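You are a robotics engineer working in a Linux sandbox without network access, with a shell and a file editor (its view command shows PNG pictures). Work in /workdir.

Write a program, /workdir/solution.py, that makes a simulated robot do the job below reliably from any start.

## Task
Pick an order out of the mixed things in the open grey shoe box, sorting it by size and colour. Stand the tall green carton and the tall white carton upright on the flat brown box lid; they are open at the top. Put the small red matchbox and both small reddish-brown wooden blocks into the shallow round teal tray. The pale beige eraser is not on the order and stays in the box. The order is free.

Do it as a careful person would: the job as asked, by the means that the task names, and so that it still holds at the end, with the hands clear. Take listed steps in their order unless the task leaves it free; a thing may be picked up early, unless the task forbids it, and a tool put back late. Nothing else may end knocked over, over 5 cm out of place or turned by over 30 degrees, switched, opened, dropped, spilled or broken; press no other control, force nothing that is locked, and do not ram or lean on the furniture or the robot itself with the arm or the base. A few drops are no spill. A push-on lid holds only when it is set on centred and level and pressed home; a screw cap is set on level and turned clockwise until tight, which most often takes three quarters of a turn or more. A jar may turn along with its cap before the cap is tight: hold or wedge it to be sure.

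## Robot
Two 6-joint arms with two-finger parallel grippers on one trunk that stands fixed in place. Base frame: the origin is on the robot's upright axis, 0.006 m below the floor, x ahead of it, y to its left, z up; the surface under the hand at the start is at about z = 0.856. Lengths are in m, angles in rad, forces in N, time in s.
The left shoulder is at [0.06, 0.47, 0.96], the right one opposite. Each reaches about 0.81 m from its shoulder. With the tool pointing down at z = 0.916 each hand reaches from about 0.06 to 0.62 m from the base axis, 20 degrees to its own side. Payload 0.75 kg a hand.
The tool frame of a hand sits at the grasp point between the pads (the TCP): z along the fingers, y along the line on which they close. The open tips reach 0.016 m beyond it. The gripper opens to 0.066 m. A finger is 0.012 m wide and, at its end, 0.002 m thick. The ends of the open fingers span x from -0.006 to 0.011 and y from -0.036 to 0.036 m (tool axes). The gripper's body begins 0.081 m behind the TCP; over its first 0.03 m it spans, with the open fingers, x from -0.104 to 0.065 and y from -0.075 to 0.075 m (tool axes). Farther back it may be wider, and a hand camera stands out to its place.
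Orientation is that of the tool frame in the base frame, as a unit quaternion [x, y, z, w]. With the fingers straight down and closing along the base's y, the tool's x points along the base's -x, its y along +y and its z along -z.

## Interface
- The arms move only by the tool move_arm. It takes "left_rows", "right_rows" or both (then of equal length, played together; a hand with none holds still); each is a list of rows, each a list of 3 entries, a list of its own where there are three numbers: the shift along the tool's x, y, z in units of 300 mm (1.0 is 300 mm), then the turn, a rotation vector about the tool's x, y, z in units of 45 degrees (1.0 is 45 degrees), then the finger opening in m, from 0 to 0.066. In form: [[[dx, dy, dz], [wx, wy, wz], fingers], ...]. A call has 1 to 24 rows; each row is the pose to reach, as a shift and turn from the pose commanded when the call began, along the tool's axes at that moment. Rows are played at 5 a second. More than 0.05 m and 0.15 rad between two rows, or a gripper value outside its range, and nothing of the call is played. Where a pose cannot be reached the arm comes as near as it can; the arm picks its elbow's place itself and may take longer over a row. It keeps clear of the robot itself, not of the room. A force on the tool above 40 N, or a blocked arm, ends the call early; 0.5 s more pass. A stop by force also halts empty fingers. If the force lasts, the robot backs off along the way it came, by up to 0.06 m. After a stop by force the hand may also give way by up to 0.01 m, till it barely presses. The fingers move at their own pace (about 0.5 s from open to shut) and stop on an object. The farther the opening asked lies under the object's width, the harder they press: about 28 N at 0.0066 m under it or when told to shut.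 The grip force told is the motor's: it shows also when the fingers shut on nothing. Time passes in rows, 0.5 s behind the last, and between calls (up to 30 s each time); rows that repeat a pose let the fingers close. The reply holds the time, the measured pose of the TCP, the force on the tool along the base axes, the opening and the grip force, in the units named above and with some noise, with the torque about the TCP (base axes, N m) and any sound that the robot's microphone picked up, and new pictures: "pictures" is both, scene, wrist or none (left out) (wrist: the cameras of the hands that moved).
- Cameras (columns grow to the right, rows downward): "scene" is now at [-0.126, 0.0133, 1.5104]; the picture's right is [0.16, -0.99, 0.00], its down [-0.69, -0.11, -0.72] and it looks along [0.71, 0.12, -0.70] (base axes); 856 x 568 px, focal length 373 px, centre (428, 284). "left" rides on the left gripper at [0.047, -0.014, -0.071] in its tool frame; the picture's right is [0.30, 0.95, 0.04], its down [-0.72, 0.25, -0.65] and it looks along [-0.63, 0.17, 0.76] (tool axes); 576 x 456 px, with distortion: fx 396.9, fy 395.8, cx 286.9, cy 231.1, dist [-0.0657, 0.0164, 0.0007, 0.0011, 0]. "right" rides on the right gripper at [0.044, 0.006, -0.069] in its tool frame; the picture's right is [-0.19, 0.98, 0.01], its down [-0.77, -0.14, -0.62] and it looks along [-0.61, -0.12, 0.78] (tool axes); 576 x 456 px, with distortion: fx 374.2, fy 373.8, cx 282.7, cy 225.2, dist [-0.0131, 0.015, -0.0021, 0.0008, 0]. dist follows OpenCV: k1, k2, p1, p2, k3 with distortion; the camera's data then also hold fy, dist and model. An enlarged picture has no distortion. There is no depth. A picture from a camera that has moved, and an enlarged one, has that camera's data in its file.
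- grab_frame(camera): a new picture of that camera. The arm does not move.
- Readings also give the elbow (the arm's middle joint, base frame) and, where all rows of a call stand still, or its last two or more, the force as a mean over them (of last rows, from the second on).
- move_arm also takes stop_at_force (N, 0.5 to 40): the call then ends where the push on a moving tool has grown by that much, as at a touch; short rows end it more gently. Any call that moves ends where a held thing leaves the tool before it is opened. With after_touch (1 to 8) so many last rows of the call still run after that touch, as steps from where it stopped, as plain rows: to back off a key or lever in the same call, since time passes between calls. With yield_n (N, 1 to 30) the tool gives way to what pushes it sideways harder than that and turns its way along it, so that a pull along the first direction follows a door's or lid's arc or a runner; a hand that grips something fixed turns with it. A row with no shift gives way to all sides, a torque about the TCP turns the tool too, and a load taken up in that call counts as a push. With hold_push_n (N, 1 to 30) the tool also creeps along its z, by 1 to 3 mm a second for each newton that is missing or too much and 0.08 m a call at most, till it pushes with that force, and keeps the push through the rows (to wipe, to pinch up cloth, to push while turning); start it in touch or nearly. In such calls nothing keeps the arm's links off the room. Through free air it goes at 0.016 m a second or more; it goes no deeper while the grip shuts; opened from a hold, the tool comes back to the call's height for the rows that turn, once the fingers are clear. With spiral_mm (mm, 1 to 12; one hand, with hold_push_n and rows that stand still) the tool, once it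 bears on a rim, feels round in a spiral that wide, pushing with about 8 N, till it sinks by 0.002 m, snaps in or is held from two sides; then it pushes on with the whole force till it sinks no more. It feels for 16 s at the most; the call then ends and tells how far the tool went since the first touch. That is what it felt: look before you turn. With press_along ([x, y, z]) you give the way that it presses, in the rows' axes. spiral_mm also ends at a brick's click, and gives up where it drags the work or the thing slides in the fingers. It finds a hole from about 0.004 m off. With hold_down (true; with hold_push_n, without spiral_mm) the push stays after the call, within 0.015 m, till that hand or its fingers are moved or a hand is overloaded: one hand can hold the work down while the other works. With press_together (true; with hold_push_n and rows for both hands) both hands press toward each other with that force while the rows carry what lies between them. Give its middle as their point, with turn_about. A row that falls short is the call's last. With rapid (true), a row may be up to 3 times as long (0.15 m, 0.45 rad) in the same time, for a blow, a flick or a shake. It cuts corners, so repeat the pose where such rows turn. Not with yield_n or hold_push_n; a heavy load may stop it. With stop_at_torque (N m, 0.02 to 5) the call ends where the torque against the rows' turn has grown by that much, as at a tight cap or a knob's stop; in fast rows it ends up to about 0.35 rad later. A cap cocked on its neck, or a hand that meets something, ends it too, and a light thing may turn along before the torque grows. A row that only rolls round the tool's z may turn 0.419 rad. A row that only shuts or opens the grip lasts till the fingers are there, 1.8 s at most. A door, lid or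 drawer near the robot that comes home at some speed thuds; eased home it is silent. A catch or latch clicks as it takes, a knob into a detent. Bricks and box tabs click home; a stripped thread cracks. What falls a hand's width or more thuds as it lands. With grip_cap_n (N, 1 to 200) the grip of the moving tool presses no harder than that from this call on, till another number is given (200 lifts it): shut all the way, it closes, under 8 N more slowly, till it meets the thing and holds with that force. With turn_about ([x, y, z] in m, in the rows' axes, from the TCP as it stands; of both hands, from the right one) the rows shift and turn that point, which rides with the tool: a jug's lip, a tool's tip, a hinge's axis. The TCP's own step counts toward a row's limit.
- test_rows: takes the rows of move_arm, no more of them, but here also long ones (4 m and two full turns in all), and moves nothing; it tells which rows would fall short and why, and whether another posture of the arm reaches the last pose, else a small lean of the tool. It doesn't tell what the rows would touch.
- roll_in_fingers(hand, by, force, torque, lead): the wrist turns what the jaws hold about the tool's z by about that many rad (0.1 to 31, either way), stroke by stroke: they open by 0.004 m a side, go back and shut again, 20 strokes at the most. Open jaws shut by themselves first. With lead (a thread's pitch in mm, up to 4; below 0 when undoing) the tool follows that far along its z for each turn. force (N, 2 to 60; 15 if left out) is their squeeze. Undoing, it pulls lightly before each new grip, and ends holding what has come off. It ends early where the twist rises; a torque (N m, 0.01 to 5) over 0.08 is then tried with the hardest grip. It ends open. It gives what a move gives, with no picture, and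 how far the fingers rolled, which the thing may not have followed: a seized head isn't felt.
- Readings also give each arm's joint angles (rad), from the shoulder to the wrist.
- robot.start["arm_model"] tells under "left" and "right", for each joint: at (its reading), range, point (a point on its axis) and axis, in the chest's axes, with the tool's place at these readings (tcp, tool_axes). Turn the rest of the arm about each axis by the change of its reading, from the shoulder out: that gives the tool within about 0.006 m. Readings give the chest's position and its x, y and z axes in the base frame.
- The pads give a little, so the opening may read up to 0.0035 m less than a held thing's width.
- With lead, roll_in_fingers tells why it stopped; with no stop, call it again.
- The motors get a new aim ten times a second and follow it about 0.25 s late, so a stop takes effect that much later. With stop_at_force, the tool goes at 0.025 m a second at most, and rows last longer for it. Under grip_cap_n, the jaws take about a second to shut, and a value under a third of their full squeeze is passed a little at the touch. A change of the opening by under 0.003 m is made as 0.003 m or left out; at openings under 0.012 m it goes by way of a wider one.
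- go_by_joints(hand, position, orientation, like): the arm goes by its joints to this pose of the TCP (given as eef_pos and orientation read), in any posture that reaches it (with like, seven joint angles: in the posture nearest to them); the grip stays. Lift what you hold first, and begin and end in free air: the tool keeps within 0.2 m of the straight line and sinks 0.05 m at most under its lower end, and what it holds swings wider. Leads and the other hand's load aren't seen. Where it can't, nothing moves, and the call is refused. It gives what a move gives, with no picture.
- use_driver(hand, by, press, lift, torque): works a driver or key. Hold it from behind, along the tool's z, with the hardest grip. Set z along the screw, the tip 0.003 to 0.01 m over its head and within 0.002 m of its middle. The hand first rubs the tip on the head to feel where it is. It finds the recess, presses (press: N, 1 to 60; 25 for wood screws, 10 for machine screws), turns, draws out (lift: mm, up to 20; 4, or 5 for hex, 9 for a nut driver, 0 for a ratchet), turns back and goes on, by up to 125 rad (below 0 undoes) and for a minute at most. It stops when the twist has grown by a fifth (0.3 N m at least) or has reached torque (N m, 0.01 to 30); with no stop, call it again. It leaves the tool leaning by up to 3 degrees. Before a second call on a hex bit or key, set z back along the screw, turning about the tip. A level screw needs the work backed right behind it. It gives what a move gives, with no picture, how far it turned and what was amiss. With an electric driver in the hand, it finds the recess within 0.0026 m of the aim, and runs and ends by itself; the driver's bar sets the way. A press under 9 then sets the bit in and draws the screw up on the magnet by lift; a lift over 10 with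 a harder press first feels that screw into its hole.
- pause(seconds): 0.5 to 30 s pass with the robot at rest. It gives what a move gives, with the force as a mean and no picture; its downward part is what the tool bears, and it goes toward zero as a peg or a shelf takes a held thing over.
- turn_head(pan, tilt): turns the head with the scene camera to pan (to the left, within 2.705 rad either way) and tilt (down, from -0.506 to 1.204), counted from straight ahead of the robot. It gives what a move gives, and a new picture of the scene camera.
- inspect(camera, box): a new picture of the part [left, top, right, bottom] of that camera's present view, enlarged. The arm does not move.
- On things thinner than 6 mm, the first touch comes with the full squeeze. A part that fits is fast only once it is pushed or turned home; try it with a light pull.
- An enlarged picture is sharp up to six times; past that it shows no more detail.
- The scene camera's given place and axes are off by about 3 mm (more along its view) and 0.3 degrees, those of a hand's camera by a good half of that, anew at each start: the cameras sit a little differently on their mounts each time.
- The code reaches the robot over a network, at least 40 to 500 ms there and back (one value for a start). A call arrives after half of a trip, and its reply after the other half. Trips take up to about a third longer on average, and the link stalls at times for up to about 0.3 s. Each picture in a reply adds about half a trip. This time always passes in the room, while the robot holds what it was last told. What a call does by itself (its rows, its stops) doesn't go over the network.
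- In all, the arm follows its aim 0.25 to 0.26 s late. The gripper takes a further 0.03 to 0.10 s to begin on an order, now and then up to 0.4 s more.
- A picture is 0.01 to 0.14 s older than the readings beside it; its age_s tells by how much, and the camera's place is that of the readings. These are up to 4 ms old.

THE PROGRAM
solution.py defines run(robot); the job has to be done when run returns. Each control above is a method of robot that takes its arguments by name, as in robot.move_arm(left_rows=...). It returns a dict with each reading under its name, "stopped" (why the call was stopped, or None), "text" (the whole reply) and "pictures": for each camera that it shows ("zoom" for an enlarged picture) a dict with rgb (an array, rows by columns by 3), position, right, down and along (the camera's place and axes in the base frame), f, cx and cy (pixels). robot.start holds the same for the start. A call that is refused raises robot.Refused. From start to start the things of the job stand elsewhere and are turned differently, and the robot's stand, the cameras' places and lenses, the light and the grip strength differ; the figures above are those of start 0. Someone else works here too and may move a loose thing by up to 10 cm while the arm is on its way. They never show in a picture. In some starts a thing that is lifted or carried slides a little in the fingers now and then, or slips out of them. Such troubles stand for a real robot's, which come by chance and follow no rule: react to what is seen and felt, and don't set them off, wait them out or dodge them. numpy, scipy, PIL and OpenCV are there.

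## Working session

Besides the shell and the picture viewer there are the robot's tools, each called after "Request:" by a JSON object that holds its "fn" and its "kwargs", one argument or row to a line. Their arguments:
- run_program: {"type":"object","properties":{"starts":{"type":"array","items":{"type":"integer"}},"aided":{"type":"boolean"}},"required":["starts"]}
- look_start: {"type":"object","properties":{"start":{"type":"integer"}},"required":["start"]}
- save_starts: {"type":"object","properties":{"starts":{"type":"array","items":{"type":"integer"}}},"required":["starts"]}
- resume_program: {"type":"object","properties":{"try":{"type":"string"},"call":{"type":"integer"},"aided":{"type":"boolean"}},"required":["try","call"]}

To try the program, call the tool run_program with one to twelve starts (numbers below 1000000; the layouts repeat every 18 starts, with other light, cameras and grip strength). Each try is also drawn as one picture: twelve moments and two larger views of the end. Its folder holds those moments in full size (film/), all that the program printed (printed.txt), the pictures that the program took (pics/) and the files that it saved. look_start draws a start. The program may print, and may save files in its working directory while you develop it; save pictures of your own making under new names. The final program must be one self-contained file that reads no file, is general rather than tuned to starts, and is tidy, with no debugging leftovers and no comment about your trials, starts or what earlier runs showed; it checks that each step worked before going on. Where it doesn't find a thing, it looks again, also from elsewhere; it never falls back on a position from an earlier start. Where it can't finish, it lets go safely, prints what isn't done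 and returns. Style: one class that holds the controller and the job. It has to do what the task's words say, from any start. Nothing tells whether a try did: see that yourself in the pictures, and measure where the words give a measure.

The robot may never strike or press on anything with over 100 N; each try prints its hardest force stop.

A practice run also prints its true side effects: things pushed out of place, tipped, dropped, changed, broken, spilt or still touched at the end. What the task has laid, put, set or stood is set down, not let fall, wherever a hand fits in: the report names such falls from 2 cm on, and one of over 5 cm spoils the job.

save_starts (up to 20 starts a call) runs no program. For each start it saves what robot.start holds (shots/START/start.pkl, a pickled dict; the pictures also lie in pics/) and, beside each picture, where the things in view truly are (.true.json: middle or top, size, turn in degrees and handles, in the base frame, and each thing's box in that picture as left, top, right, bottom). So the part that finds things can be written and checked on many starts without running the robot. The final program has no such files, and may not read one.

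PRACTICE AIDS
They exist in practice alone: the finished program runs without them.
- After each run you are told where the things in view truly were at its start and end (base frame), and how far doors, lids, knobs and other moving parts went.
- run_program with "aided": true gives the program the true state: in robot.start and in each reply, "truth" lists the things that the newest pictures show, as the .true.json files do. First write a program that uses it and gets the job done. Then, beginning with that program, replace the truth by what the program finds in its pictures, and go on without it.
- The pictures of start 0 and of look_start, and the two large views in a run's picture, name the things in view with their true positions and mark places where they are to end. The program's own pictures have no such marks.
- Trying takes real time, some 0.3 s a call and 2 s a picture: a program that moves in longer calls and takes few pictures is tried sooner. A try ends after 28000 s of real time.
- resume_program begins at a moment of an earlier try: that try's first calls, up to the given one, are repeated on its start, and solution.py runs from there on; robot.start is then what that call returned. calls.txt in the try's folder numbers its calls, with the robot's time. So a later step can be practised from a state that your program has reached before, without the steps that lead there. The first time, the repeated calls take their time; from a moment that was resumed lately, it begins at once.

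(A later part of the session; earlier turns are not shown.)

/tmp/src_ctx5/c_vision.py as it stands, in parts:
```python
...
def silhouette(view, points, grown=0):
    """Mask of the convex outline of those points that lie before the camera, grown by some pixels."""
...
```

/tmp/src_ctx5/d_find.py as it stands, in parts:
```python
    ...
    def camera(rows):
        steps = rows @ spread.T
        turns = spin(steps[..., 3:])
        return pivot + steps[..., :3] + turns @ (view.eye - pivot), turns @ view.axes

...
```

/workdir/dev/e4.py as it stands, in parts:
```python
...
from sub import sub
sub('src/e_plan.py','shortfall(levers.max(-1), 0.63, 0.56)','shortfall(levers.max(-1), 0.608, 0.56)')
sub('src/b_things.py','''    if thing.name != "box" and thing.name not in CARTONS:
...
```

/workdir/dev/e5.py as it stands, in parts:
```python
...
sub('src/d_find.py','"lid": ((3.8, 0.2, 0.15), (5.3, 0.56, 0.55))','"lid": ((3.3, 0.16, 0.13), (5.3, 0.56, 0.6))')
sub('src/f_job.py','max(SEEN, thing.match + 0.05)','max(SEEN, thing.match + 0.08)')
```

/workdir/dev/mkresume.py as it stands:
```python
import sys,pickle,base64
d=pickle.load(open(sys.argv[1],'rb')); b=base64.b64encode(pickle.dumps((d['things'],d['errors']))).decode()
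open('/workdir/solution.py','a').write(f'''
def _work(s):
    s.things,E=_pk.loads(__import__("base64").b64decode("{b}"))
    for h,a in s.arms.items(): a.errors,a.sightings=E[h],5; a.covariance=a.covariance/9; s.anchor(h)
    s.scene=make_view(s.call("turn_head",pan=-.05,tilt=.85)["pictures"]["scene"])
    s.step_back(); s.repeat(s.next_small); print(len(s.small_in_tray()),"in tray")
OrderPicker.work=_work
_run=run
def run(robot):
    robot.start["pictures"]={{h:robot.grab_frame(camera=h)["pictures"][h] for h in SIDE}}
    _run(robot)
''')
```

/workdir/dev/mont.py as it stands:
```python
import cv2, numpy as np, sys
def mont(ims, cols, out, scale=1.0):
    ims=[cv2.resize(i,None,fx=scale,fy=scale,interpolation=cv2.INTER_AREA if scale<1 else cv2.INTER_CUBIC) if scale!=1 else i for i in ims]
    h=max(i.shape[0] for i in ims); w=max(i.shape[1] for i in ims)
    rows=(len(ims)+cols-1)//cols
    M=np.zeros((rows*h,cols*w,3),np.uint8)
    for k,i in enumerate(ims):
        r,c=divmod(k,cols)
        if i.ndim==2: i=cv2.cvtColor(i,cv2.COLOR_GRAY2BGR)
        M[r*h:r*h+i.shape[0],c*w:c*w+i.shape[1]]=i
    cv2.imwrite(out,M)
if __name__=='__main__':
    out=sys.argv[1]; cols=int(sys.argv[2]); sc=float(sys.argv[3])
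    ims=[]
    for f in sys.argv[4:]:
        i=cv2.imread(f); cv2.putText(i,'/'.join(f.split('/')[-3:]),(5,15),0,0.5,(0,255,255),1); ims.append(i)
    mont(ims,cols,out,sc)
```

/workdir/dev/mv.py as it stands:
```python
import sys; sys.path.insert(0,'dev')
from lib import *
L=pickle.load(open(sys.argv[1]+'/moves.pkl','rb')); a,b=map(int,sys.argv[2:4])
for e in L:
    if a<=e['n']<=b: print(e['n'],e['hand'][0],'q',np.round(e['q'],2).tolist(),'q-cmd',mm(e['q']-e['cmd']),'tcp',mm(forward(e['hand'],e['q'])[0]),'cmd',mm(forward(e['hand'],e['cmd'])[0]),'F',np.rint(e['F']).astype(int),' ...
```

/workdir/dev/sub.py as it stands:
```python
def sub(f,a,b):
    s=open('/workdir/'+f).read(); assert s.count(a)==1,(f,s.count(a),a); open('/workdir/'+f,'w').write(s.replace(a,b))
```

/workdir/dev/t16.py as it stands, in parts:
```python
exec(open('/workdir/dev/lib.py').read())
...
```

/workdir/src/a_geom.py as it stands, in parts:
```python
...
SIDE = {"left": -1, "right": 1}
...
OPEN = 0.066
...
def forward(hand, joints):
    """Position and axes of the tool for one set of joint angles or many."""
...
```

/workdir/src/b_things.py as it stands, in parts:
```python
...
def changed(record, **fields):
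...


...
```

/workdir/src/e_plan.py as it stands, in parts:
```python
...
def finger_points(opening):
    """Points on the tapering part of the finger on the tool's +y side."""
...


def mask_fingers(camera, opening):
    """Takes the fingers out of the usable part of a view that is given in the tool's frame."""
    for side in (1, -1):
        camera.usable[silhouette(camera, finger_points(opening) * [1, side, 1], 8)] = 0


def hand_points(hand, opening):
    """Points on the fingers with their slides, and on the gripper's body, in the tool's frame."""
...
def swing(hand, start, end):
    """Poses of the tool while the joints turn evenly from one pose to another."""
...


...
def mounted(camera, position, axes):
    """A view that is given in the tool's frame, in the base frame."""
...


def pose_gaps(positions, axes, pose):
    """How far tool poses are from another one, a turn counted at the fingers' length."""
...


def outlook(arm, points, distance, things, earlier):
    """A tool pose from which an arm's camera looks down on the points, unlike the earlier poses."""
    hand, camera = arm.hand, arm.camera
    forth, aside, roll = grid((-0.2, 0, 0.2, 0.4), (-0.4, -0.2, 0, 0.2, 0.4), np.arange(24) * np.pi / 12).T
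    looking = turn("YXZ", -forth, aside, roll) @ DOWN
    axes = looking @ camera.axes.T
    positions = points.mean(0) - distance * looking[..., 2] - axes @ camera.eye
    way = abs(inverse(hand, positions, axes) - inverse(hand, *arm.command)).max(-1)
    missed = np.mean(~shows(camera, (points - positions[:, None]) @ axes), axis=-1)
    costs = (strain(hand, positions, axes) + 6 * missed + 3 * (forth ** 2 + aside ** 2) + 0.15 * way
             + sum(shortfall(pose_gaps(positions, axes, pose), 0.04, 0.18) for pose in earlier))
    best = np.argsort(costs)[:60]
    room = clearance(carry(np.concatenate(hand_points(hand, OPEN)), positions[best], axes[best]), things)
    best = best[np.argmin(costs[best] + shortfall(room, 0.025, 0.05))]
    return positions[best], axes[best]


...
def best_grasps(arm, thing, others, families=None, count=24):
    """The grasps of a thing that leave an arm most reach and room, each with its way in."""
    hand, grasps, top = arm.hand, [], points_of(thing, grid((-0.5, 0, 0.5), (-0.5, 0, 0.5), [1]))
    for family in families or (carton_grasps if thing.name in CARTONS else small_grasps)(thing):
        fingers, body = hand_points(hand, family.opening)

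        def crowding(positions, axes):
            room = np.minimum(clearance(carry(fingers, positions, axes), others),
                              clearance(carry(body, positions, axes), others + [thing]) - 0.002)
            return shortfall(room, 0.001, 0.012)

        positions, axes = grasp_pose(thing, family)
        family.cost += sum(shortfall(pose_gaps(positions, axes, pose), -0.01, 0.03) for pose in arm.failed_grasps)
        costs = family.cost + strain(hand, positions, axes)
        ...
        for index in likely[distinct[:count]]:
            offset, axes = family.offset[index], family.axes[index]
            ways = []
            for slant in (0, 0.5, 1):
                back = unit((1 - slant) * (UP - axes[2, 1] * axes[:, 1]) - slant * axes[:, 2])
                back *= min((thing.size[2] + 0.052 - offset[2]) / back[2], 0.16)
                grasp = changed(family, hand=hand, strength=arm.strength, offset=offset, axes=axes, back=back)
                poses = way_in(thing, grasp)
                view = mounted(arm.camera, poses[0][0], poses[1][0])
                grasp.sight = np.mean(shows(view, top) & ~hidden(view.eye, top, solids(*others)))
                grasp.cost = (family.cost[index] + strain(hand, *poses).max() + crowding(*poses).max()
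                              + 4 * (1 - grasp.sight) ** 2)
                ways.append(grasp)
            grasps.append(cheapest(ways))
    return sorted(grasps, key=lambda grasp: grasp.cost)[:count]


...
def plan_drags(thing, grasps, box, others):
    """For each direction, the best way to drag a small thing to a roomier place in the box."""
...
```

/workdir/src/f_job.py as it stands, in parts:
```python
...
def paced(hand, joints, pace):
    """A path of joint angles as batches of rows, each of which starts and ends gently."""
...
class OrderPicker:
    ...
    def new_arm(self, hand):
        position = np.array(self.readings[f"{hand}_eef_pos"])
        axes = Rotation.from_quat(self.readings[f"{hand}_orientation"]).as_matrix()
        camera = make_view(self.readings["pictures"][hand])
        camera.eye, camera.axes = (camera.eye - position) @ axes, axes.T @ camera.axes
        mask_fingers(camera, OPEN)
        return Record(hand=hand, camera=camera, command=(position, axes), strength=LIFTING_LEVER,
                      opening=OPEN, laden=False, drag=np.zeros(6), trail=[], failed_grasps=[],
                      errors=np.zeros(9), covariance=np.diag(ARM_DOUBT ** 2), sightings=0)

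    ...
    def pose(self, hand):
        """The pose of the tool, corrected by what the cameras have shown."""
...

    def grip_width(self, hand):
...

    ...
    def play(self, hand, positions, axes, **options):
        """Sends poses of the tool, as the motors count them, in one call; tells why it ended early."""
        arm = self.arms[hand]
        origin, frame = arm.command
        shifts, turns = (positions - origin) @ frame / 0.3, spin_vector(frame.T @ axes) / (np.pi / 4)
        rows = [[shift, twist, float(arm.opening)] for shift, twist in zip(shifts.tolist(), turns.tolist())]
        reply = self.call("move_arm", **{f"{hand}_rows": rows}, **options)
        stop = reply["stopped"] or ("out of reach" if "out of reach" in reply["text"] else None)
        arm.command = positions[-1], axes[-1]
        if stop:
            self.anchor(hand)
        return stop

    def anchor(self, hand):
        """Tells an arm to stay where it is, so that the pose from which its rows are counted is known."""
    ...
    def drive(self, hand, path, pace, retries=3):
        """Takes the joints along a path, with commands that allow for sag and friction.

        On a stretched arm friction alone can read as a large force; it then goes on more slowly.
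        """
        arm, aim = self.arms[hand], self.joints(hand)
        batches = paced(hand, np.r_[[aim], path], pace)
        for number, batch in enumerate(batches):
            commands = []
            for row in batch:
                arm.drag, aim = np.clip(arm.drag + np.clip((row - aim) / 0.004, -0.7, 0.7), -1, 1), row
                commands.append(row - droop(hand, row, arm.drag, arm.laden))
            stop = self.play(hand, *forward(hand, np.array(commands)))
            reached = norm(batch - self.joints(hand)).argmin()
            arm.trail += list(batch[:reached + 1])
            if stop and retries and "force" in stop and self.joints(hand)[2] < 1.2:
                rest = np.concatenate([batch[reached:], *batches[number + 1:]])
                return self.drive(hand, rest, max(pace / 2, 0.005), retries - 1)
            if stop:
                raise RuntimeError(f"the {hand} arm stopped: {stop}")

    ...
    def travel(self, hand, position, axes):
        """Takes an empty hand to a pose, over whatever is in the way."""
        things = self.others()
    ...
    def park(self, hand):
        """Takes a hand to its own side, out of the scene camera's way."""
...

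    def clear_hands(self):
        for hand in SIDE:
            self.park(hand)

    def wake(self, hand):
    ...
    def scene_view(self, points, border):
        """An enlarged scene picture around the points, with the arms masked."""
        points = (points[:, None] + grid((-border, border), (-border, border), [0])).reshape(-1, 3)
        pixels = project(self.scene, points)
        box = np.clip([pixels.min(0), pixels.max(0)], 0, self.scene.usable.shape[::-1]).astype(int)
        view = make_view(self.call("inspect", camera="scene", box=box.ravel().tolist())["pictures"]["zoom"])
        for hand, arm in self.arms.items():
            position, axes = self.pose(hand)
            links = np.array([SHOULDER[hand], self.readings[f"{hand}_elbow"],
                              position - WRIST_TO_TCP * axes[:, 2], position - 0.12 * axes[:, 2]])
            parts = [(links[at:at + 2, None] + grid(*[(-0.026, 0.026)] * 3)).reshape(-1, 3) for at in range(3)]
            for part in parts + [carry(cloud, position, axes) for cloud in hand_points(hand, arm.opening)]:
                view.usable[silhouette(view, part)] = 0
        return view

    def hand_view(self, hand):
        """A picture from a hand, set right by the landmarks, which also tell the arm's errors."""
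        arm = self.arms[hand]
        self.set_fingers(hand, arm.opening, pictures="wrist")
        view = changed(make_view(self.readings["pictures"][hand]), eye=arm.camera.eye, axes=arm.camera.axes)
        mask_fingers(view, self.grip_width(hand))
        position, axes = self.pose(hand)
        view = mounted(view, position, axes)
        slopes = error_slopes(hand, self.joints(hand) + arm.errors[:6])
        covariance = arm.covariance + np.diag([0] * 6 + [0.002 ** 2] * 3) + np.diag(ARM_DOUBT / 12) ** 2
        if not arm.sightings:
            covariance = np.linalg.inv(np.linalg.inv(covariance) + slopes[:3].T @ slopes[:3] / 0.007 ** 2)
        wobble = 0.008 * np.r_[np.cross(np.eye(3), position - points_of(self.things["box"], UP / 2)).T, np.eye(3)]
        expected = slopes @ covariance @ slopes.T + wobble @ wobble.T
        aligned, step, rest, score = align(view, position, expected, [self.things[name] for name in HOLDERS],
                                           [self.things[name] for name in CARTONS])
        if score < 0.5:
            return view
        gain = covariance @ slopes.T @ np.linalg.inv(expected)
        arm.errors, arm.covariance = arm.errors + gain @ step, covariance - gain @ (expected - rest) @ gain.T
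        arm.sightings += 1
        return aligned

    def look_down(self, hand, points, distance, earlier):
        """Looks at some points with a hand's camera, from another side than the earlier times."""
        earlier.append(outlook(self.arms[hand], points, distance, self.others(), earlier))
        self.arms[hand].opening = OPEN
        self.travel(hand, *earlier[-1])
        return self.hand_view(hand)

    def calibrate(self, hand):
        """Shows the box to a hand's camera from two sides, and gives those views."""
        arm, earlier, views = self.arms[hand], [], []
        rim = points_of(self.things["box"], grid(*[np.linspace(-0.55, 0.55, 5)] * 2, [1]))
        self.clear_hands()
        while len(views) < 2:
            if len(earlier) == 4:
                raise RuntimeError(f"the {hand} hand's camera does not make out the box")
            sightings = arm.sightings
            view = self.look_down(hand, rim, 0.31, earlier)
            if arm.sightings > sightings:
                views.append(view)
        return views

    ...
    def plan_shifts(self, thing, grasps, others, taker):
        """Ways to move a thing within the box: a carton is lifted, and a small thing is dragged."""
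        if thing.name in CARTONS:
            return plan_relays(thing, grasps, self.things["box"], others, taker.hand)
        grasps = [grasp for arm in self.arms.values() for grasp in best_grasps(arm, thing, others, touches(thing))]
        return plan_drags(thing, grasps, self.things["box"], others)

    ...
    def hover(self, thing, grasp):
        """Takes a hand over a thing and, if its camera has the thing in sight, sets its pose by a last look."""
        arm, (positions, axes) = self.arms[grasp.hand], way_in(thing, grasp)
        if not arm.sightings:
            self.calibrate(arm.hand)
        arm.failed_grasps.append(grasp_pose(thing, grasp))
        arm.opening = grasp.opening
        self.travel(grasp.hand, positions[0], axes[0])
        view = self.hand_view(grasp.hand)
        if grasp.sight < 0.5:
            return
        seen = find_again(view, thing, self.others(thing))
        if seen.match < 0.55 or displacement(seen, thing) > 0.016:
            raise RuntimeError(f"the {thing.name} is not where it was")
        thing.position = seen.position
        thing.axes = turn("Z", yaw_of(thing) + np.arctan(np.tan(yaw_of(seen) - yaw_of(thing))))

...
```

```bash
cd /workdir && R=runs/019_start1016; cut -c1-230 $R/log.txt; python dev/mv.py $R 1 60 | cut -c1-170 | tail -32; python dev/mont.py /tmp/m.jpg 3 1 $R/v*again.jpg $R/film/1*.png
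```

```text
[  1 416] anchor left [ 2  0 -6] 
[  2 416] anchor right [ 1  0 -5] 
[  4 418] around False 0.78 0.81 0.86 0.80 0.87
[  5 418] small: block[ 444 -360  853] y54 s[48 29 20] m0.88 block[ 383 -324  853] y83 s[49 29 20] m0.78
[  7 427]   align [ 1  1  1 -1 -9  4] 0.57
[  7 427] small: matchbox[317 -86 854] y84 s[54 30 14] m0.83
[  7 427] small: eraser[ 444 -110  854] y84 s[53 27 19] m0.84
[  7 427] PLAN 5.4 left matchbox g2.0 w0/0 [120  24 -48] off[ 7 -3 31] back[ 35 -29  35] -> DRAG[367 -37 854] tw0
[ 10 448]   l [367 -44 933] lag [13  5 13] F [-1 14 10] M -0.63 w 0
[ 11 449]   align [0 0 0 0 0 0] 0.00
[ 11 449] again matchbox[320 -82 852] y84 s[54 30 14] m0.84 shift [ 3  4 -1]
[ 12 452] TEXT ['stopped in row 13 (left hand): the force on the tool passed its limit at 40 N (the readings are from after the stop) (hand on the other arm); the commanded pose is now the measured one'] [[0.76, 0.91, 0.88, 1.01, 
[ 13 453] anchor left [ -1   2 -18] 
[ 14 457] TEXT ['stopped in row 17 (left hand): the force on the tool passed its limit at 40 N (the readings are from after the stop) (hand on the other arm); the commanded pose is now the measured one'] [[0.76, 0.94, 0.85, 0.98, 
[ 15 458] anchor left [ -2   2 -19] 
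[ 16 462]   l [366 -53 907] lag [42 22 12] F [ 9 24  8] M 0.64 w 0
[ 18 470]   l [370 -30 901] lag [-1  0  4] F [-20  16   0] M 0.18 w 0
[ 19 472]   l [369 -29 919] lag [-1  2 -5] F [ 20 -18  -3] M -0.2 w 0
[ 23 485] anchor left [ 1  0 -6] 
[ 24 489]   r [ 356 -475 1210] lag [26 -5 30] F [10  1  7] M 0.35 w 66
[ 25 490] anchor right [ 2  0 -6] 
[ 26 490] around False 0.78 0.77 0.86 0.79 0.88
[ 27 490] small: block[ 444 -360  853] y53 s[48 29 20] m0.89 block[ 383 -324  853] y83 s[49 29 20] m0.80
[ 29 499]   align [ 0  0 -1 -4  2  0] 0.62
[ 29 499] small: matchbox[317 -86 854] y84 s[54 31 14] m0.82
[ 29 499] small: eraser[ 444 -111  854] y84 s[53 27 19] m0.81
[ 29 499] PLAN 6.6 left matchbox g1.6 w0/0 [-60 -30  48] off[ 8 -7 27] back[31 -8 39] -> DRAG[344 -22 854] tw0
[ 32 518]   align [0 0 0 0 0 0] 0.00
[ 32 518] again matchbox[314 -79 854] y84 s[54 31 14] m0.47 shift [-3  7  0]
[ 32 518] PRINT Setback: the matchbox is not where it was
[ 35 526] anchor left [ 2  0 -6] 
[ 37 531] anchor right [ 2  0 -6] 
[ 38 531] around False 0.77 0.80 0.86 0.79 0.87
[ 39 531] small: block[ 444 -360  853] y53 s[48 29 20] m0.87 block[ 383 -324  853] y83 s[49 29 20] m0.81
[ 41 540]   align [ 0  0  0  1 -1  1] 0.61
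[ 41 540] small: matchbox[317 -86 854] y84 s[54 30 14] m0.82
[ 41 540] small: eraser[ 444 -110  854] y84 s[53 27 19] m0.86
[ 41 540] PLAN 6.5 left matchbox g3.1 w0/0 [120  24 -48] off[ 7 -3 31] back[ 35 -29  35] -> DRAG[367 -37 854] tw0
[ 44 562]   l [369 -44 933] lag [15  5 13] F [-4 18 10] M -0.59 w 0
[ 45 563]   align [0 0 0 0 0 0] 0.00
[ 45 563] again matchbox[320 -83 852] y84 s[54 30 14] m0.86 shift [ 2  4 -2]
[ 46 567] TEXT ['stopped in row 13 (left hand): the force on the tool passed its limit at 40 N (the readings are from after the stop) (hand on the other arm); the commanded pose is now the measured one'] [[0.75, 0.91, 0.87, 1.0, 1
[ 47 571] TEXT ['stopped in row 17 (left hand): the force on the tool passed its limit at 40 N (the readings are from after the stop) (hand on the other arm); the commanded pose is now the measured one'] [[0.76, 0.93, 0.85, 0.98, 
[ 48 572] anchor left [ -1   2 -18] 
[ 49 577]   l [367 -52 904] lag [43 25  9] F [-4 37  6] M 1.52 w 0
[ 49 577] PRINT Setback: move_arm was refused: row 1 steps farther than a row can; nothing moved
[ 49 577] PRINT Setback: move_arm was refused: row 1 steps farther than a row can; nothing moved
[ 50 577] small: block[ 444 -360  853] y53 s[48 29 20] m0.88 block[ 383 -324  853] y84 s[49 29 20] m0.80
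[ 51 582]   r [ 371  -20 1044] lag [  6 -28 -29] F [ -7 -19 -12] M -0.17 w 66
[ 52 583]   align [ 0 -3  1 11  2  5] 0.52
[ 52 583] small:
[ 52 583] small: eraser[400 -51 854] y33 s[55 28 20] m0.61
[ 52 583] PRINT Setback: move_arm was refused: row 1 steps farther than a row can; nothing moved
[ 52 583] PRINT Setback: move_arm was refused: row 1 steps farther than a row can; nothing moved
[ 52 583] PRINT 2 in tray
[ 52 583] END real 170 cpu 47 MB 246
9 l q [0.5, 0.33, 1.29, 0.68, 1.32, -1.1] q-cmd [-2  8  1 -9  9 14] tcp [ 436  126 1057] cmd [ 436  124 1062] F [-15   8  -5] M [-0.06, -0.03, 0.07] 0
10 l q [0.75, 0.82, 1.03, 1.08, 1.27, -2.55] q-cmd [-27 -12   7   6   3  35] tcp [368 -49 936] cmd [355 -58 930] F [-1 14 10] M [0.3, 1.21, -0.94] 0
11 l q [0.75, 0.82, 1.03, 1.08, 1.27, -2.56] q-cmd [-27  -8   3  11   3  28] tcp [368 -50 936] cmd [355 -58 930] F [-9 19 10] M [0.15, 0.63, -0.28] 0
13 l q [0.76, 0.91, 0.88, 1.01, 1.35, -2.42] q-cmd [-108  -45   59   45   -4 -158] tcp [374 -52 922] cmd [323 -85 906] F [-1  2  0] M [0.0, -0.16, 0.13] 0
15 l q [0.76, 0.94, 0.85, 0.98, 1.35, -2.35] q-cmd [-100  -18   24   17    3  -88] tcp [373 -55 912] cmd [323 -85 906] F [-8  7 -2] M [-0.19, -0.04, 0.1] 0
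16 l q [0.78, 0.94, 0.84, 0.97, 1.35, -2.31] q-cmd [-84 -14  17   8   3 -48] tcp [366 -60 911] cmd [323 -85 906] F [ 9 24  8] M [-1.54, 1.42, -1.14] 0
17 l q [0.78, 0.94, 0.84, 0.97, 1.36, -2.3] q-cmd [-65   4   2   5   0 -27] tcp [364 -59 909] cmd [330 -78 911] F [20  8  8] M [-1.63, 1.39, -0.75] 0
18 l q [0.75, 0.94, 0.85, 0.95, 1.43, -2.34] q-cmd [ 3  6 25 -2 -8 -8] tcp [369 -37 904] cmd [373 -39 915] F [-20  16   0] M [-0.15, -0.16, 0.35] 0
19 l q [0.74, 0.86, 0.95, 0.98, 1.38, -2.44] q-cmd [ 1 45 13 -8 -2 -4] tcp [369 -35 922] cmd [371 -37 953] F [ 20 -18  -3] M [0.21, 0.11, -0.27] 0
20 l q [0.49, 0.34, 1.29, 0.7, 1.34, -1.22] q-cmd [ 4 42  5 -4 -9 -7] tcp [ 434  126 1057] cmd [ 430  129 1079] F [ 16 -10   2] M [-0.22, -0.23, 0.21] 0
21 l q [0.24, -0.12, 1.53, 0.36, 1.37, 0.17] q-cmd [  1  38  -2   3  -1 -10] tcp [ 420  312 1139] cmd [ 413  315 1152] F [13 -3  6] M [-0.14, -0.11, 0.01] 0
22 l q [-0.0, -0.57, 1.77, 0.03, 1.4, 1.48] q-cmd [ 3 15  3  1 -1 -6] tcp [ 330  465 1182] cmd [ 327  466 1187] F [ 7 -2  4] M [-0.06, -0.34, -0.05] 0
24 r q [0.05, -0.44, 1.57, -0.11, 1.5, 1.49] q-cmd [  39  126 -172  -82   47  -44] tcp [ 356 -477 1210] cmd [ 324 -473 1185] F [10  1  7] M [0.04, -0.4, 0.05] 0
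28 r q [1.0, 0.32, 1.22, 0.03, 0.97, 2.48] q-cmd [ 0  8 10 -3  9 -3] tcp [ 364   11 1070] cmd [ 365   12 1080] F [ -9 -14  -5] M [-0.44, 0.13, 0.05] 0
29 r q [1.0, 0.32, 1.22, 0.03, 0.97, 2.48] q-cmd [ 0  8 10 -3  7 -3] tcp [ 364   11 1070] cmd [ 365   12 1080] F [ -9 -14  -4] M [-0.47, 0.11, 0.04] 0
30 l q [0.43, 0.16, 1.39, 0.55, 1.34, 1.08] q-cmd [ 2  0 11 -8  2 11] tcp [ 431  189 1090] cmd [ 433  188 1095] F [-9  5 -2] M [0.2, 0.25, -0.13] 0
31 l q [0.81, 0.82, 1.06, 1.03, 1.29, 0.67] q-cmd [-3  0 30 -5 -3 -2] tcp [335 -54 920] cmd [337 -59 930] F [-14  15   2] M [0.17, 0.15, -0.31] 0
32 l q [0.81, 0.82, 1.06, 1.03, 1.29, 0.67] q-cmd [-3  0 30 -5 -3 -2] tcp [335 -54 920] cmd [337 -59 930] F [-14  16   2] M [0.15, 0.15, -0.29] 0
33 l q [0.42, 0.16, 1.4, 0.55, 1.34, 1.06] q-cmd [ 2 41 -5  0  0 -5] tcp [ 433  191 1085] cmd [ 428  194 1102] F [17 -7  4] M [-0.17, -0.14, 0.09] 0
34 l q [-0.01, -0.56, 1.76, 0.04, 1.4, 1.48] q-cmd [-1 21 -4  8  1 -8] tcp [ 332  465 1183] cmd [ 327  466 1187] F [ 9 -2  8] M [-0.04, -0.36, -0.02] 0
36 r q [0.01, -0.54, 1.74, -0.02, 1.45, 1.53] q-cmd [-4 20 -3  7 -2 -4] tcp [ 330 -472 1181] cmd [ 325 -472 1185] F [8 2 8] M [-0.1, -0.43, -0.07] 0
40 r q [0.99, 0.32, 1.22, 0.03, 0.97, 2.49] q-cmd [-4  3  6 -3  9  0] tcp [ 367    9 1075] cmd [ 365   13 1081] F [-4 -6  1] M [-0.4, 0.22, 0.05] 0
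41 r q [0.99, 0.32, 1.22, 0.03, 0.97, 2.49] q-cmd [-4  3  6 -3  9  0] tcp [ 367    9 1075] cmd [ 365   13 1081] F [-4 -7  0] M [-0.42, 0.24, 0.01] 0
42 l q [0.24, -0.14, 1.54, 0.35, 1.36, 0.23] q-cmd [-5 -1 17 -1  5  2] tcp [ 418  314 1140] cmd [ 421  312 1147] F [-12   4  -7] M [0.18, 0.35, -0.12] 0
43 l q [0.5, 0.32, 1.31, 0.69, 1.31, -1.11] q-cmd [  0   1  18 -10  -3  10] tcp [ 435  126 1055] cmd [ 437  124 1063] F [-16   8  -6] M [-0.01, -0.26, 0.24] 0
44 l q [0.75, 0.82, 1.03, 1.08, 1.26, -2.55] q-cmd [-29 -10   4   6   1  35] tcp [370 -49 936] cmd [355 -58 930] F [-4 18 10] M [0.26, 1.16, -0.91] 0
45 l q [0.75, 0.82, 1.03, 1.08, 1.26, -2.56] q-cmd [-27  -7   2  11   1  29] tcp [369 -50 935] cmd [355 -58 930] F [-8 19  9] M [0.12, 0.85, -0.55] 0
46 l q [0.75, 0.91, 0.87, 1.0, 1.35, -2.42] q-cmd [-111  -49   59   41   -5 -160] tcp [375 -52 923] cmd [322 -85 906] F [2 0 1] M [0.01, 0.0, -0.1] 0
48 l q [0.76, 0.93, 0.85, 0.98, 1.35, -2.35] q-cmd [-102  -28   41   20   -4  -90] tcp [373 -54 913] cmd [322 -85 906] F [ 2 -1 -1] M [0.0, -0.08, 0.02] 0
49 l q [0.78, 0.95, 0.84, 0.97, 1.36, -2.34] q-cmd [-87 -14  24   5   3 -80] tcp [367 -58 907] cmd [322 -85 906] F [-4 37  6] M [-2.28, 0.78, -0.67] 0
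51 r q [0.97, 0.34, 1.25, -0.0, 1.08, 2.34] q-cmd [ -29   59   37  -39  112 -150] tcp [ 372  -19 1043] cmd [ 363    8 1104] F [ -7 -19 -12] M [-1.09, 0.01, 0.86] 0
52 r q [0.97, 0.34, 1.25, -0.0, 1.08, 2.34] q-cmd [ -29   59   37  -39  112 -150] tcp [ 372  -19 1043] cmd [ 363    8 1104] F [ -8 -18 -12] M [-1.1, 0.01, 0.9] 0
```

View /tmp/m.jpg

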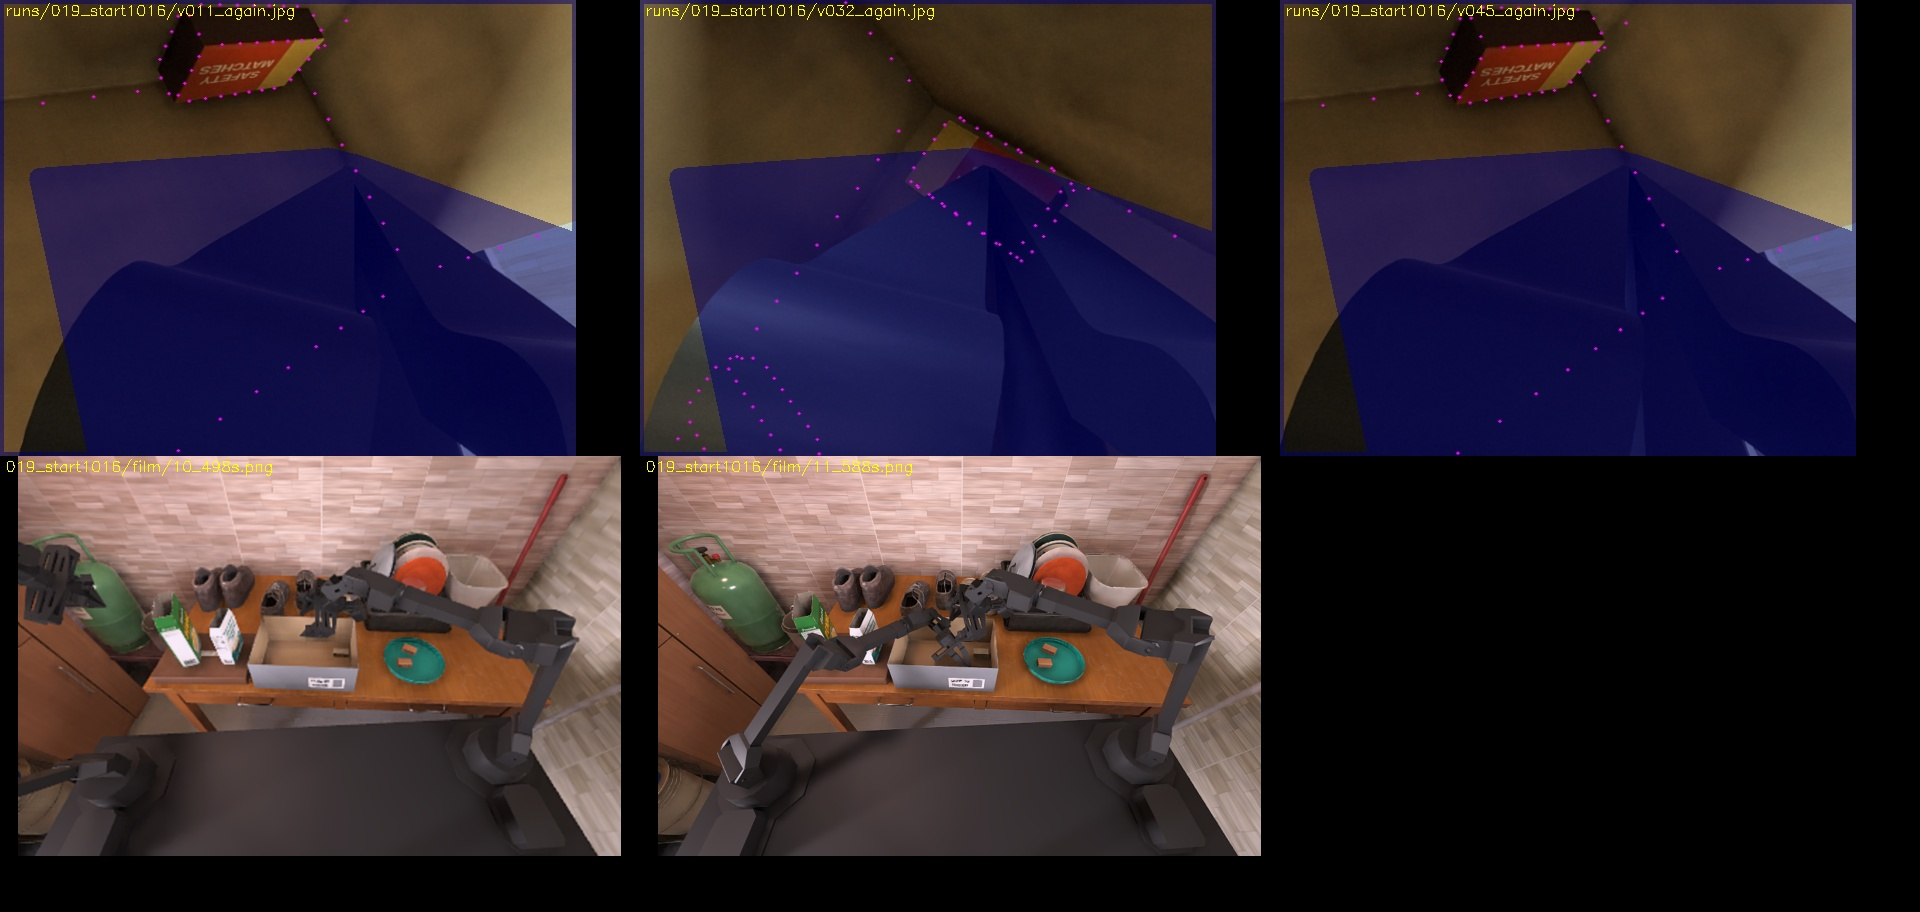

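```bash
cd /workdir && cat > /tmp/ed.py <<'E'
import sys; sys.path.insert(0,'dev')
from sub import sub
P='src/e_plan.py'; J='src/f_job.py'
sub(P,'''def mask_fingers(camera, opening):
    """Takes the fingers out of the usable part of a view that is given in the tool's frame."""
    for side in (1, -1):
        camera.usable[silhouette(camera, finger_points(opening) * [1, side, 1], 8)] = 0
''','''def past_fingers(camera, opening):
    """A view that is given in the tool's frame, with the fingers taken out of its usable part."""
    first, second = (silhouette(camera, finger_points(opening) * [1, side, 1], 8) for side in (1, -1))
    return changed(camera, usable=camera.usable * ~(first | second))
''')
sub(P,'hand, camera = arm.hand, arm.camera\n','hand, camera = arm.hand, past_fingers(arm.camera, OPEN)\n')
sub(P,'        fingers, body = hand_points(hand, family.opening)\n','        (fingers, body), camera = hand_points(hand, family.opening), past_fingers(arm.camera, family.opening)\n')
sub(P,'mounted(arm.camera, poses','mounted(camera, poses')
sub(J,'        mask_fingers(camera, OPEN)\n','')
sub(J,'''        mask_fingers(view, self.grip_width(hand))
        position, axes = self.pose(hand)
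        view = mounted(view, position, axes)
''','''        position, axes = self.pose(hand)
        view = mounted(past_fingers(view, self.grip_width(hand)), position, axes)
''')
sub(J,'''        if stop:
            self.anchor(hand)
        return stop
''','''        if stop:
            for either in SIDE:
                self.anchor(either)
        return stop
''')
sub(J,'''        batches = paced(hand, np.r_[[aim], path], pace)
''','''        if pose_gaps(*forward(hand, aim), arm.command) > 0.035:
            self.play(hand, *swing(hand, arm.command, forward(hand, aim)))
        batches = paced(hand, np.r_[[aim], path], pace)
''')
sub(J,'''    def clear_hands(self):
        for hand in SIDE:
            self.park(hand)
''','''    def clear_hands(self, but=None):
        for hand in SIDE:
            if hand != but:
                self.park(hand)
''')
sub(J,'''        self.arms[hand].opening = OPEN
        self.travel(''','''        self.clear_hands(but=hand)
        self.arms[hand].opening = OPEN
        self.travel(''')
sub(J,'''        self.clear_hands()
        while len(views)''','''        while len(views)''')
sub(J,'''        arm.opening = grasp.opening
''','''        self.clear_hands(but=arm.hand)
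        arm.opening = grasp.opening
''')
sub(J,'''        return plan_drags(thing''','''        grasps = [changed(grasp, cost=grasp.cost + 1.5 * (grasp.hand != taker.hand)) for grasp in grasps]
        return plan_drags(thing''')
E
python /tmp/ed.py; python dev/t16.py; bash dev/build.sh; python dev/mkresume.py runs/018_start1016/d180_scene.pkl
```

```text
none 1.2600202560424805
6.0 right matchbox g2.0 w0/0 [60 18 -8] off[ 5  4 31] back[ 9 -8 35] -> DRAG[369 -73 854] tw0 11.66635513305664
none 1.2656023502349854
7.0 left matchbox g3.6 w0/0 [120  24 -48] off[ 7 -3 31] back[ 35 -29  35] -> DRAG[366 -38 854] tw0 9.63385820388794
1634 solution.py
```

Request:
{"fn": "resume_program", "kwargs": {
  "try": "018_start1016",
  "call": 178
}}

```text
start 1016: the program ran to its end; ended at 756 s after 126 calls; force stops 0; side effects: none; picture: runs/020_start1016/film.png
truly, at the start (base frame, m): pasta box middle [0.42, 0.125, 0.952], turned -13.0 degrees; box lid middle [0.442, 0.354, 0.864], turned -94.0 degrees; fragrant rice box middle [0.414, 0.048, 0.929], turned 160.0 degrees; matchbox middle [0.355, -0.018, 0.857], turned 78.0 degrees; teal lid top [0.397, -0.364, 0.85], turned -175.0 degrees; cedar block middle [0.412, -0.036, 0.86], turned -158.0 degrees; cedar block middle [0.484, -0.017, 0.86], turned 123.0 degrees; shoe box middle [0.41, 0.01, 0.906], turned -96.0 degrees; suede eraser middle [0.443, -0.114, 0.86], turned -96.0 degrees; left table drawer middle [0.485, 0.182, 0.746], slid to 0.0 (shut 0.0, open 0.32); tub lid middle [0.397, -0.364, 0.857], turned -175.0 degrees; left sneaker's shoelace middle [0.689, 0.066, 0.874]; lace end middle [0.686, -0.095, 0.903]
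truly, at the end (base frame, m): pasta box middle [0.45, 0.409, 0.982], turned 17.0 degrees; box lid middle [0.443, 0.354, 0.864], turned -94.0 degrees; fragrant rice box middle [0.441, 0.265, 0.959], turned 175.0 degrees; matchbox middle [0.378, -0.4, 0.857], turned 88.0 degrees; teal lid top [0.398, -0.364, 0.85], turned -175.0 degrees; cedar block middle [0.444, -0.363, 0.86], turned -127.0 degrees; cedar block middle [0.383, -0.327, 0.86], turned 84.0 degrees; serving spoon middle [0.573, -0.369, 0.913], turned -94.0 degrees; tub lid middle [0.398, -0.364, 0.857], turned -175.0 degrees; mesh scourer middle [0.571, -0.495, 0.891]; steel bowl middle [0.654, -0.403, 0.972], turned -96.0 degrees; plastic salad plate middle [0.718, -0.452, 0.962], turned -96.0 degrees; right table drawer middle [0.427, -0.417, 0.746], slid to 0.0 (shut 0.0, open 0.32)
truly, parts that move: left table drawer slides from 0 (shut) to 320 (open) mm: 0 at the start, 0 to 0 on the way, 0 at the end; right table drawer slides from 0 (shut) to 320 (open) mm: 0 at the start, 0 to 0 on the way, 0 at the end; shoe tongue turns from 0 (shut) to 60 (open) degrees: -1.1 at the start, -1.1 to 0.1 on the way, -1.1 at the end; shoe tongue turns from 0 (shut) to 60 (open) degrees: -1.1 at the start, -1.1 to -1.1 on the way, -1.1 at the end; right eyelet flap turns from 0 (shut) to 95 (open) degrees: -0.4 at the start, -0.4 to -0.4 on the way, -0.4 at the end; shoe tongue turns from 0 (shut) to 60 (open) degrees: -0.3 at the start, -0.3 to -0.3 on the way, -0.3 at the end; left eyelet flap turns from 0 (shut) to 95 (open) degrees: -0.6 at the start, -0.6 to -0.6 on the way, -0.6 at the end; shoe tongue turns from 0 (shut) to 60 (open) degrees: -1.1 at the start, -1.1 to -1.1 on the way, -1.1 at the end
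[124] 3 in tray
```

```bash
cd /workdir && R=runs/020_start1016; grep -v "anchor\|around\|eraser\|small: block" $R/log.txt | cut -c1-150 | head -110;  python dev/mont.py /tmp/m.jpg 3 0.8 $R/v*again.jpg
```

```text
[  7 427]   align [ 0  1  0 -2 -4  5] 0.66
[  7 427] small: matchbox[317 -86 854] y84 s[54 30 14] m0.82
[  7 427] PLAN 7.9 right matchbox g2.1 w0/0 [165 -24 -16] off[-5 -3 32] back[ -4 -15  34] -> DRAG[357 -86 854] tw0
[  9 445]   align [0 0 0 0 0 0] 0.00
[  9 445] again matchbox[320 -87 854] y84 s[54 30 14] m0.71 shift [ 3 -1  0]
[ 10 447]   r [323 -94 897] lag [ 0 -1 -1] F [3 2 6] M -0.04 w 0
[ 11 449]   r [323 -93 892] lag [ 0  0 -2] F [4 5 4] M -0.19 w 0
[ 12 450]   r [323 -94 890] lag [ 0 -1  1] F [5 4 5] M -0.24 w 0
[ 13 452]   r [322 -94 884] lag [ 0 -1 -1] F [1 0 5] M -0.08 w 0
[ 14 453]   r [321 -94 878] lag [-1 -1 -3] F [6 7 6] M -0.23 w 0
[ 15 455]   r [321 -94 878] lag [-1 -1  1] F [14 15 13] M -0.13 w 0
[ 16 456]   r [321 -94 878] lag [-1 -1  5] F [10  7 15] M -0.19 w 0
[ 17 460]   r [357 -89 879] lag [-3  3  6] F [-20 -16   4] M -0.04 w 0
[ 18 462]   r [355 -90 919] lag [-2 -1 -7] F [ 9 10 -4] M 0.17 w 0
[ 24 477]   align [-1  0  0 -3  0 -1] 0.64
[ 24 477] small: matchbox[351 -81 854] y-91 s[54 31 14] m0.82
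[ 24 477] PLAN 8.9 left matchbox g3.8 w0/0 [-60  24 -48] off[-7  3 31] back[-35  29  35] -> DRAG[387 -45 854] tw0
[ 30 505]   align [0 0 0 0 0 0] 0.00
[ 30 505] again matchbox[353 -79 852] y-91 s[54 31 14] m0.88 shift [ 2  2 -1]
[ 31 509]   l [355 -72 895] lag [-1  0 -1] F [-18  21   1] M 0.08 w 0
[ 32 511]   l [356 -73 890] lag [ 0 -1 -2] F [-19  20   2] M 0.11 w 0
[ 33 512]   l [356 -72 884] lag [ 0  0 -4] F [ 11 -11   0] M -0.19 w 0
[ 34 514]   l [356 -73 884] lag [ 0 -1  0] F [ 19 -19  -3] M -0.22 w 0
[ 35 515]   l [356 -73 880] lag [-1 -1  0] F [ 21 -22  -2] M -0.18 w 0
[ 36 517]   l [355 -73 880] lag [-1 -1  4] F [-15  15   5] M 0.03 w 0
[ 37 518]   l [356 -74 879] lag [-1 -2  7] F [-14  15   8] M -0.13 w 0
[ 38 522]   l [390 -39 873] lag [ 0 -1  0] F [-21  17   2] M 0.21 w 0
[ 39 525]   l [390 -40 921] lag [ 0  0 -3] F [ 19 -17  -5] M -0.04 w 0
[ 47 547]   align [-1  0  1  2 -2 -1] 0.63
[ 47 547] small: matchbox[351 -81 854] y-91 s[54 31 14] m0.82
[ 47 547] PLAN 8.4 left matchbox g4.6 w0/0 [-75  30 -32] off[-7 -1 32] back[-23   7  35] -> DRAG[401 -31 854] tw0
[ 53 575]   align [0 0 0 0 0 0] 0.00
[ 53 575] again matchbox[355 -78 853] y-91 s[54 30 14] m0.79 shift [ 4  3 -1]
[ 54 578]   l [354 -71 893] lag [ 0  1 -3] F [-18  20   0] M 0.24 w 0
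[ 55 580]   l [354 -72 891] lag [ 0  0 -1] F [-17  20   0] M 0.15 w 0
[ 56 581]   l [353 -71 884] lag [-1  1 -4] F [ 7 -6  2] M -0.17 w 0
[ 57 582]   l [353 -70 881] lag [-1  1 -3] F [-2  3  4] M -0.16 w 0
[ 58 584]   l [354 -71 880] lag [0 0 0] F [-17  20   1] M 0.03 w 0
[ 59 586]   l [354 -73 881] lag [ 0 -1  4] F [-15  20   5] M -0.14 w 0
[ 60 587]   l [355 -73 879] lag [ 1 -2  7] F [-16  20   7] M 0.15 w 0
[ 61 592]   l [396 -29 880] lag [-4 -4  7] F [-1 -4 -1] M 0.27 w 0
[ 62 594]   l [394 -28 921] lag [-1  1 -4] F [ 20 -20  -3] M -0.16 w 0
[ 70 617]   align [ 0  0  0  0 -2 -1] 0.64
[ 70 617] small: matchbox[392 -42 854] y-91 s[54 30 14] m0.82
[ 70 617] PLAN 5.6 left matchbox g2.2 w0/0 [-60  24 -32] off[-5 -2 32] back[-25  13  34] -> DRAG[414 -21 854] tw0
[ 75 645]   align [0 0 0 0 0 0] 0.00
[ 75 645] again matchbox[395 -38 853] y-91 s[53 30 14] m0.88 shift [ 3  4 -1]
[ 76 648]   l [395 -34 896] lag [ 2  0 -2] F [-18  17   0] M 0.26 w 0
[ 77 649]   l [395 -34 890] lag [ 1  0 -3] F [ 5 -5  5] M -0.25 w 0
[ 78 651]   l [393 -34 887] lag [-1  0 -2] F [ 6 -6  4] M -0.25 w 0
[ 79 652]   l [393 -34 883] lag [-1  0 -2] F [-2  4  4] M -0.27 w 0
[ 80 654]   l [393 -34 881] lag [-1  0 -1] F [ 2 -2  4] M -0.29 w 0
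[ 81 655]   l [393 -34 880] lag [-1 -1  3] F [10 -7 11] M -0.33 w 0
[ 82 657]   l [394 -35 880] lag [ 1 -1  7] F [ 8 -6 12] M -0.3 w 0
[ 83 660]   l [407 -24 882] lag [-5 -7  8] F [-15   9   5] M 0.17 w 0
[ 84 662]   l [407 -22 920] lag [ 0  2 -5] F [ 9 -9 -6] M 0.22 w 0
[ 92 687]   align [-2  0  0  0 -1  3] 0.61
[ 92 687] small: matchbox[404 -32 854] y-91 s[54 30 14] m0.81
[ 92 687] PLAN 3.6 right matchbox g2.9 w30/52 [180  10  -8] off[-2  2 21] back[ 0  8 45] -> tray[ 381 -400  853] tw0
[ 95 702]   align [ 2  0  1  7 -2  0] 0.31
[ 95 702] again matchbox[400 -34 853] y-91 s[54 30 14] m0.88 shift [-4 -1  0]
[ 96 704]   r [408 -34 909] lag [-1 -2 -3] F [-16 -18  -2] M -0.22 w 54
[ 97 705]   r [407 -33 904] lag [ 0 -1 -1] F [-10 -10   2] M 0.05 w 54
[ 98 707]   r [406 -33 895] lag [ 0 -1 -2] F [-13 -14  -1] M -0.14 w 54
[ 99 708]   r [404 -32 892] lag [0 0 2] F [-6 -7  3] M 0.21 w 54
[100 710]   r [403 -32 882] lag [-1  0  0] F [-17 -18  -2] M -0.2 w 54
[101 712]   r [401 -32 874] lag [-1  0  0] F [-18 -19   0] M -0.34 w 54
[102 714]   fingers right 0 0.0313 9.6
[103 717]   r [399 -34 900] lag [-2 -1 -6] F [14 17 -3] M -0.21 w 31
[104 719]   r [ 399  -38 1032] lag [ 1 -1  1] F [ 8  8 -1] M -0.08 w 31
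[105 724]   r [ 382 -398 1020] lag [-2  0 -3] F [14  3  1] M -0.39 w 31
[107 726]   r [ 382 -399  904] lag [-1 -1 -1] F [2 0 6] M 0.36 w 31
[109 729]   r [ 383 -399  887] lag [ 0 -1  0] F [2 0 6] M 0.42 w 31
[110 730]   r [ 383 -399  885] lag [ 0 -1  1] F [ 2 -1  6] M 0.4 w 31
[111 732]   r [ 382 -399  881] lag [-1 -1  0] F [1 0 6] M 0.36 w 31
[112 733]   r [ 382 -399  878] lag [-1 -1  0] F [1 0 6] M 0.39 w 31
[113 735]   r [ 381 -399  874] lag [-2 -1 -1] F [-1 -1  7] M 0.34 w 31
[114 737]   r [ 382 -399  874] lag [-1 -1  2] F [-7  0  8] M 0.07 w 31
[115 738]   r [ 383 -399  874] lag [ 0 -1  5] F [ 0 -2 16] M 0.55 w 31
[117 741]   fingers right 0.052 0.0524 0.1
[118 743]   r [ 389 -398  918] lag [ 0  1 -3] F [ 1  0 -9] M -0.39 w 52
[123 753] small: matchbox[ 380 -397  853] y-92 s[54 31 14] m0.92 block[ 445 -360  853] y53 s[48 29 20] m0.88 block[ 383 -323  853] y83 s[49 29 20] m0.
[124 753] PRINT 3 in tray
[124 753] END real 327 cpu 69 MB 246
```

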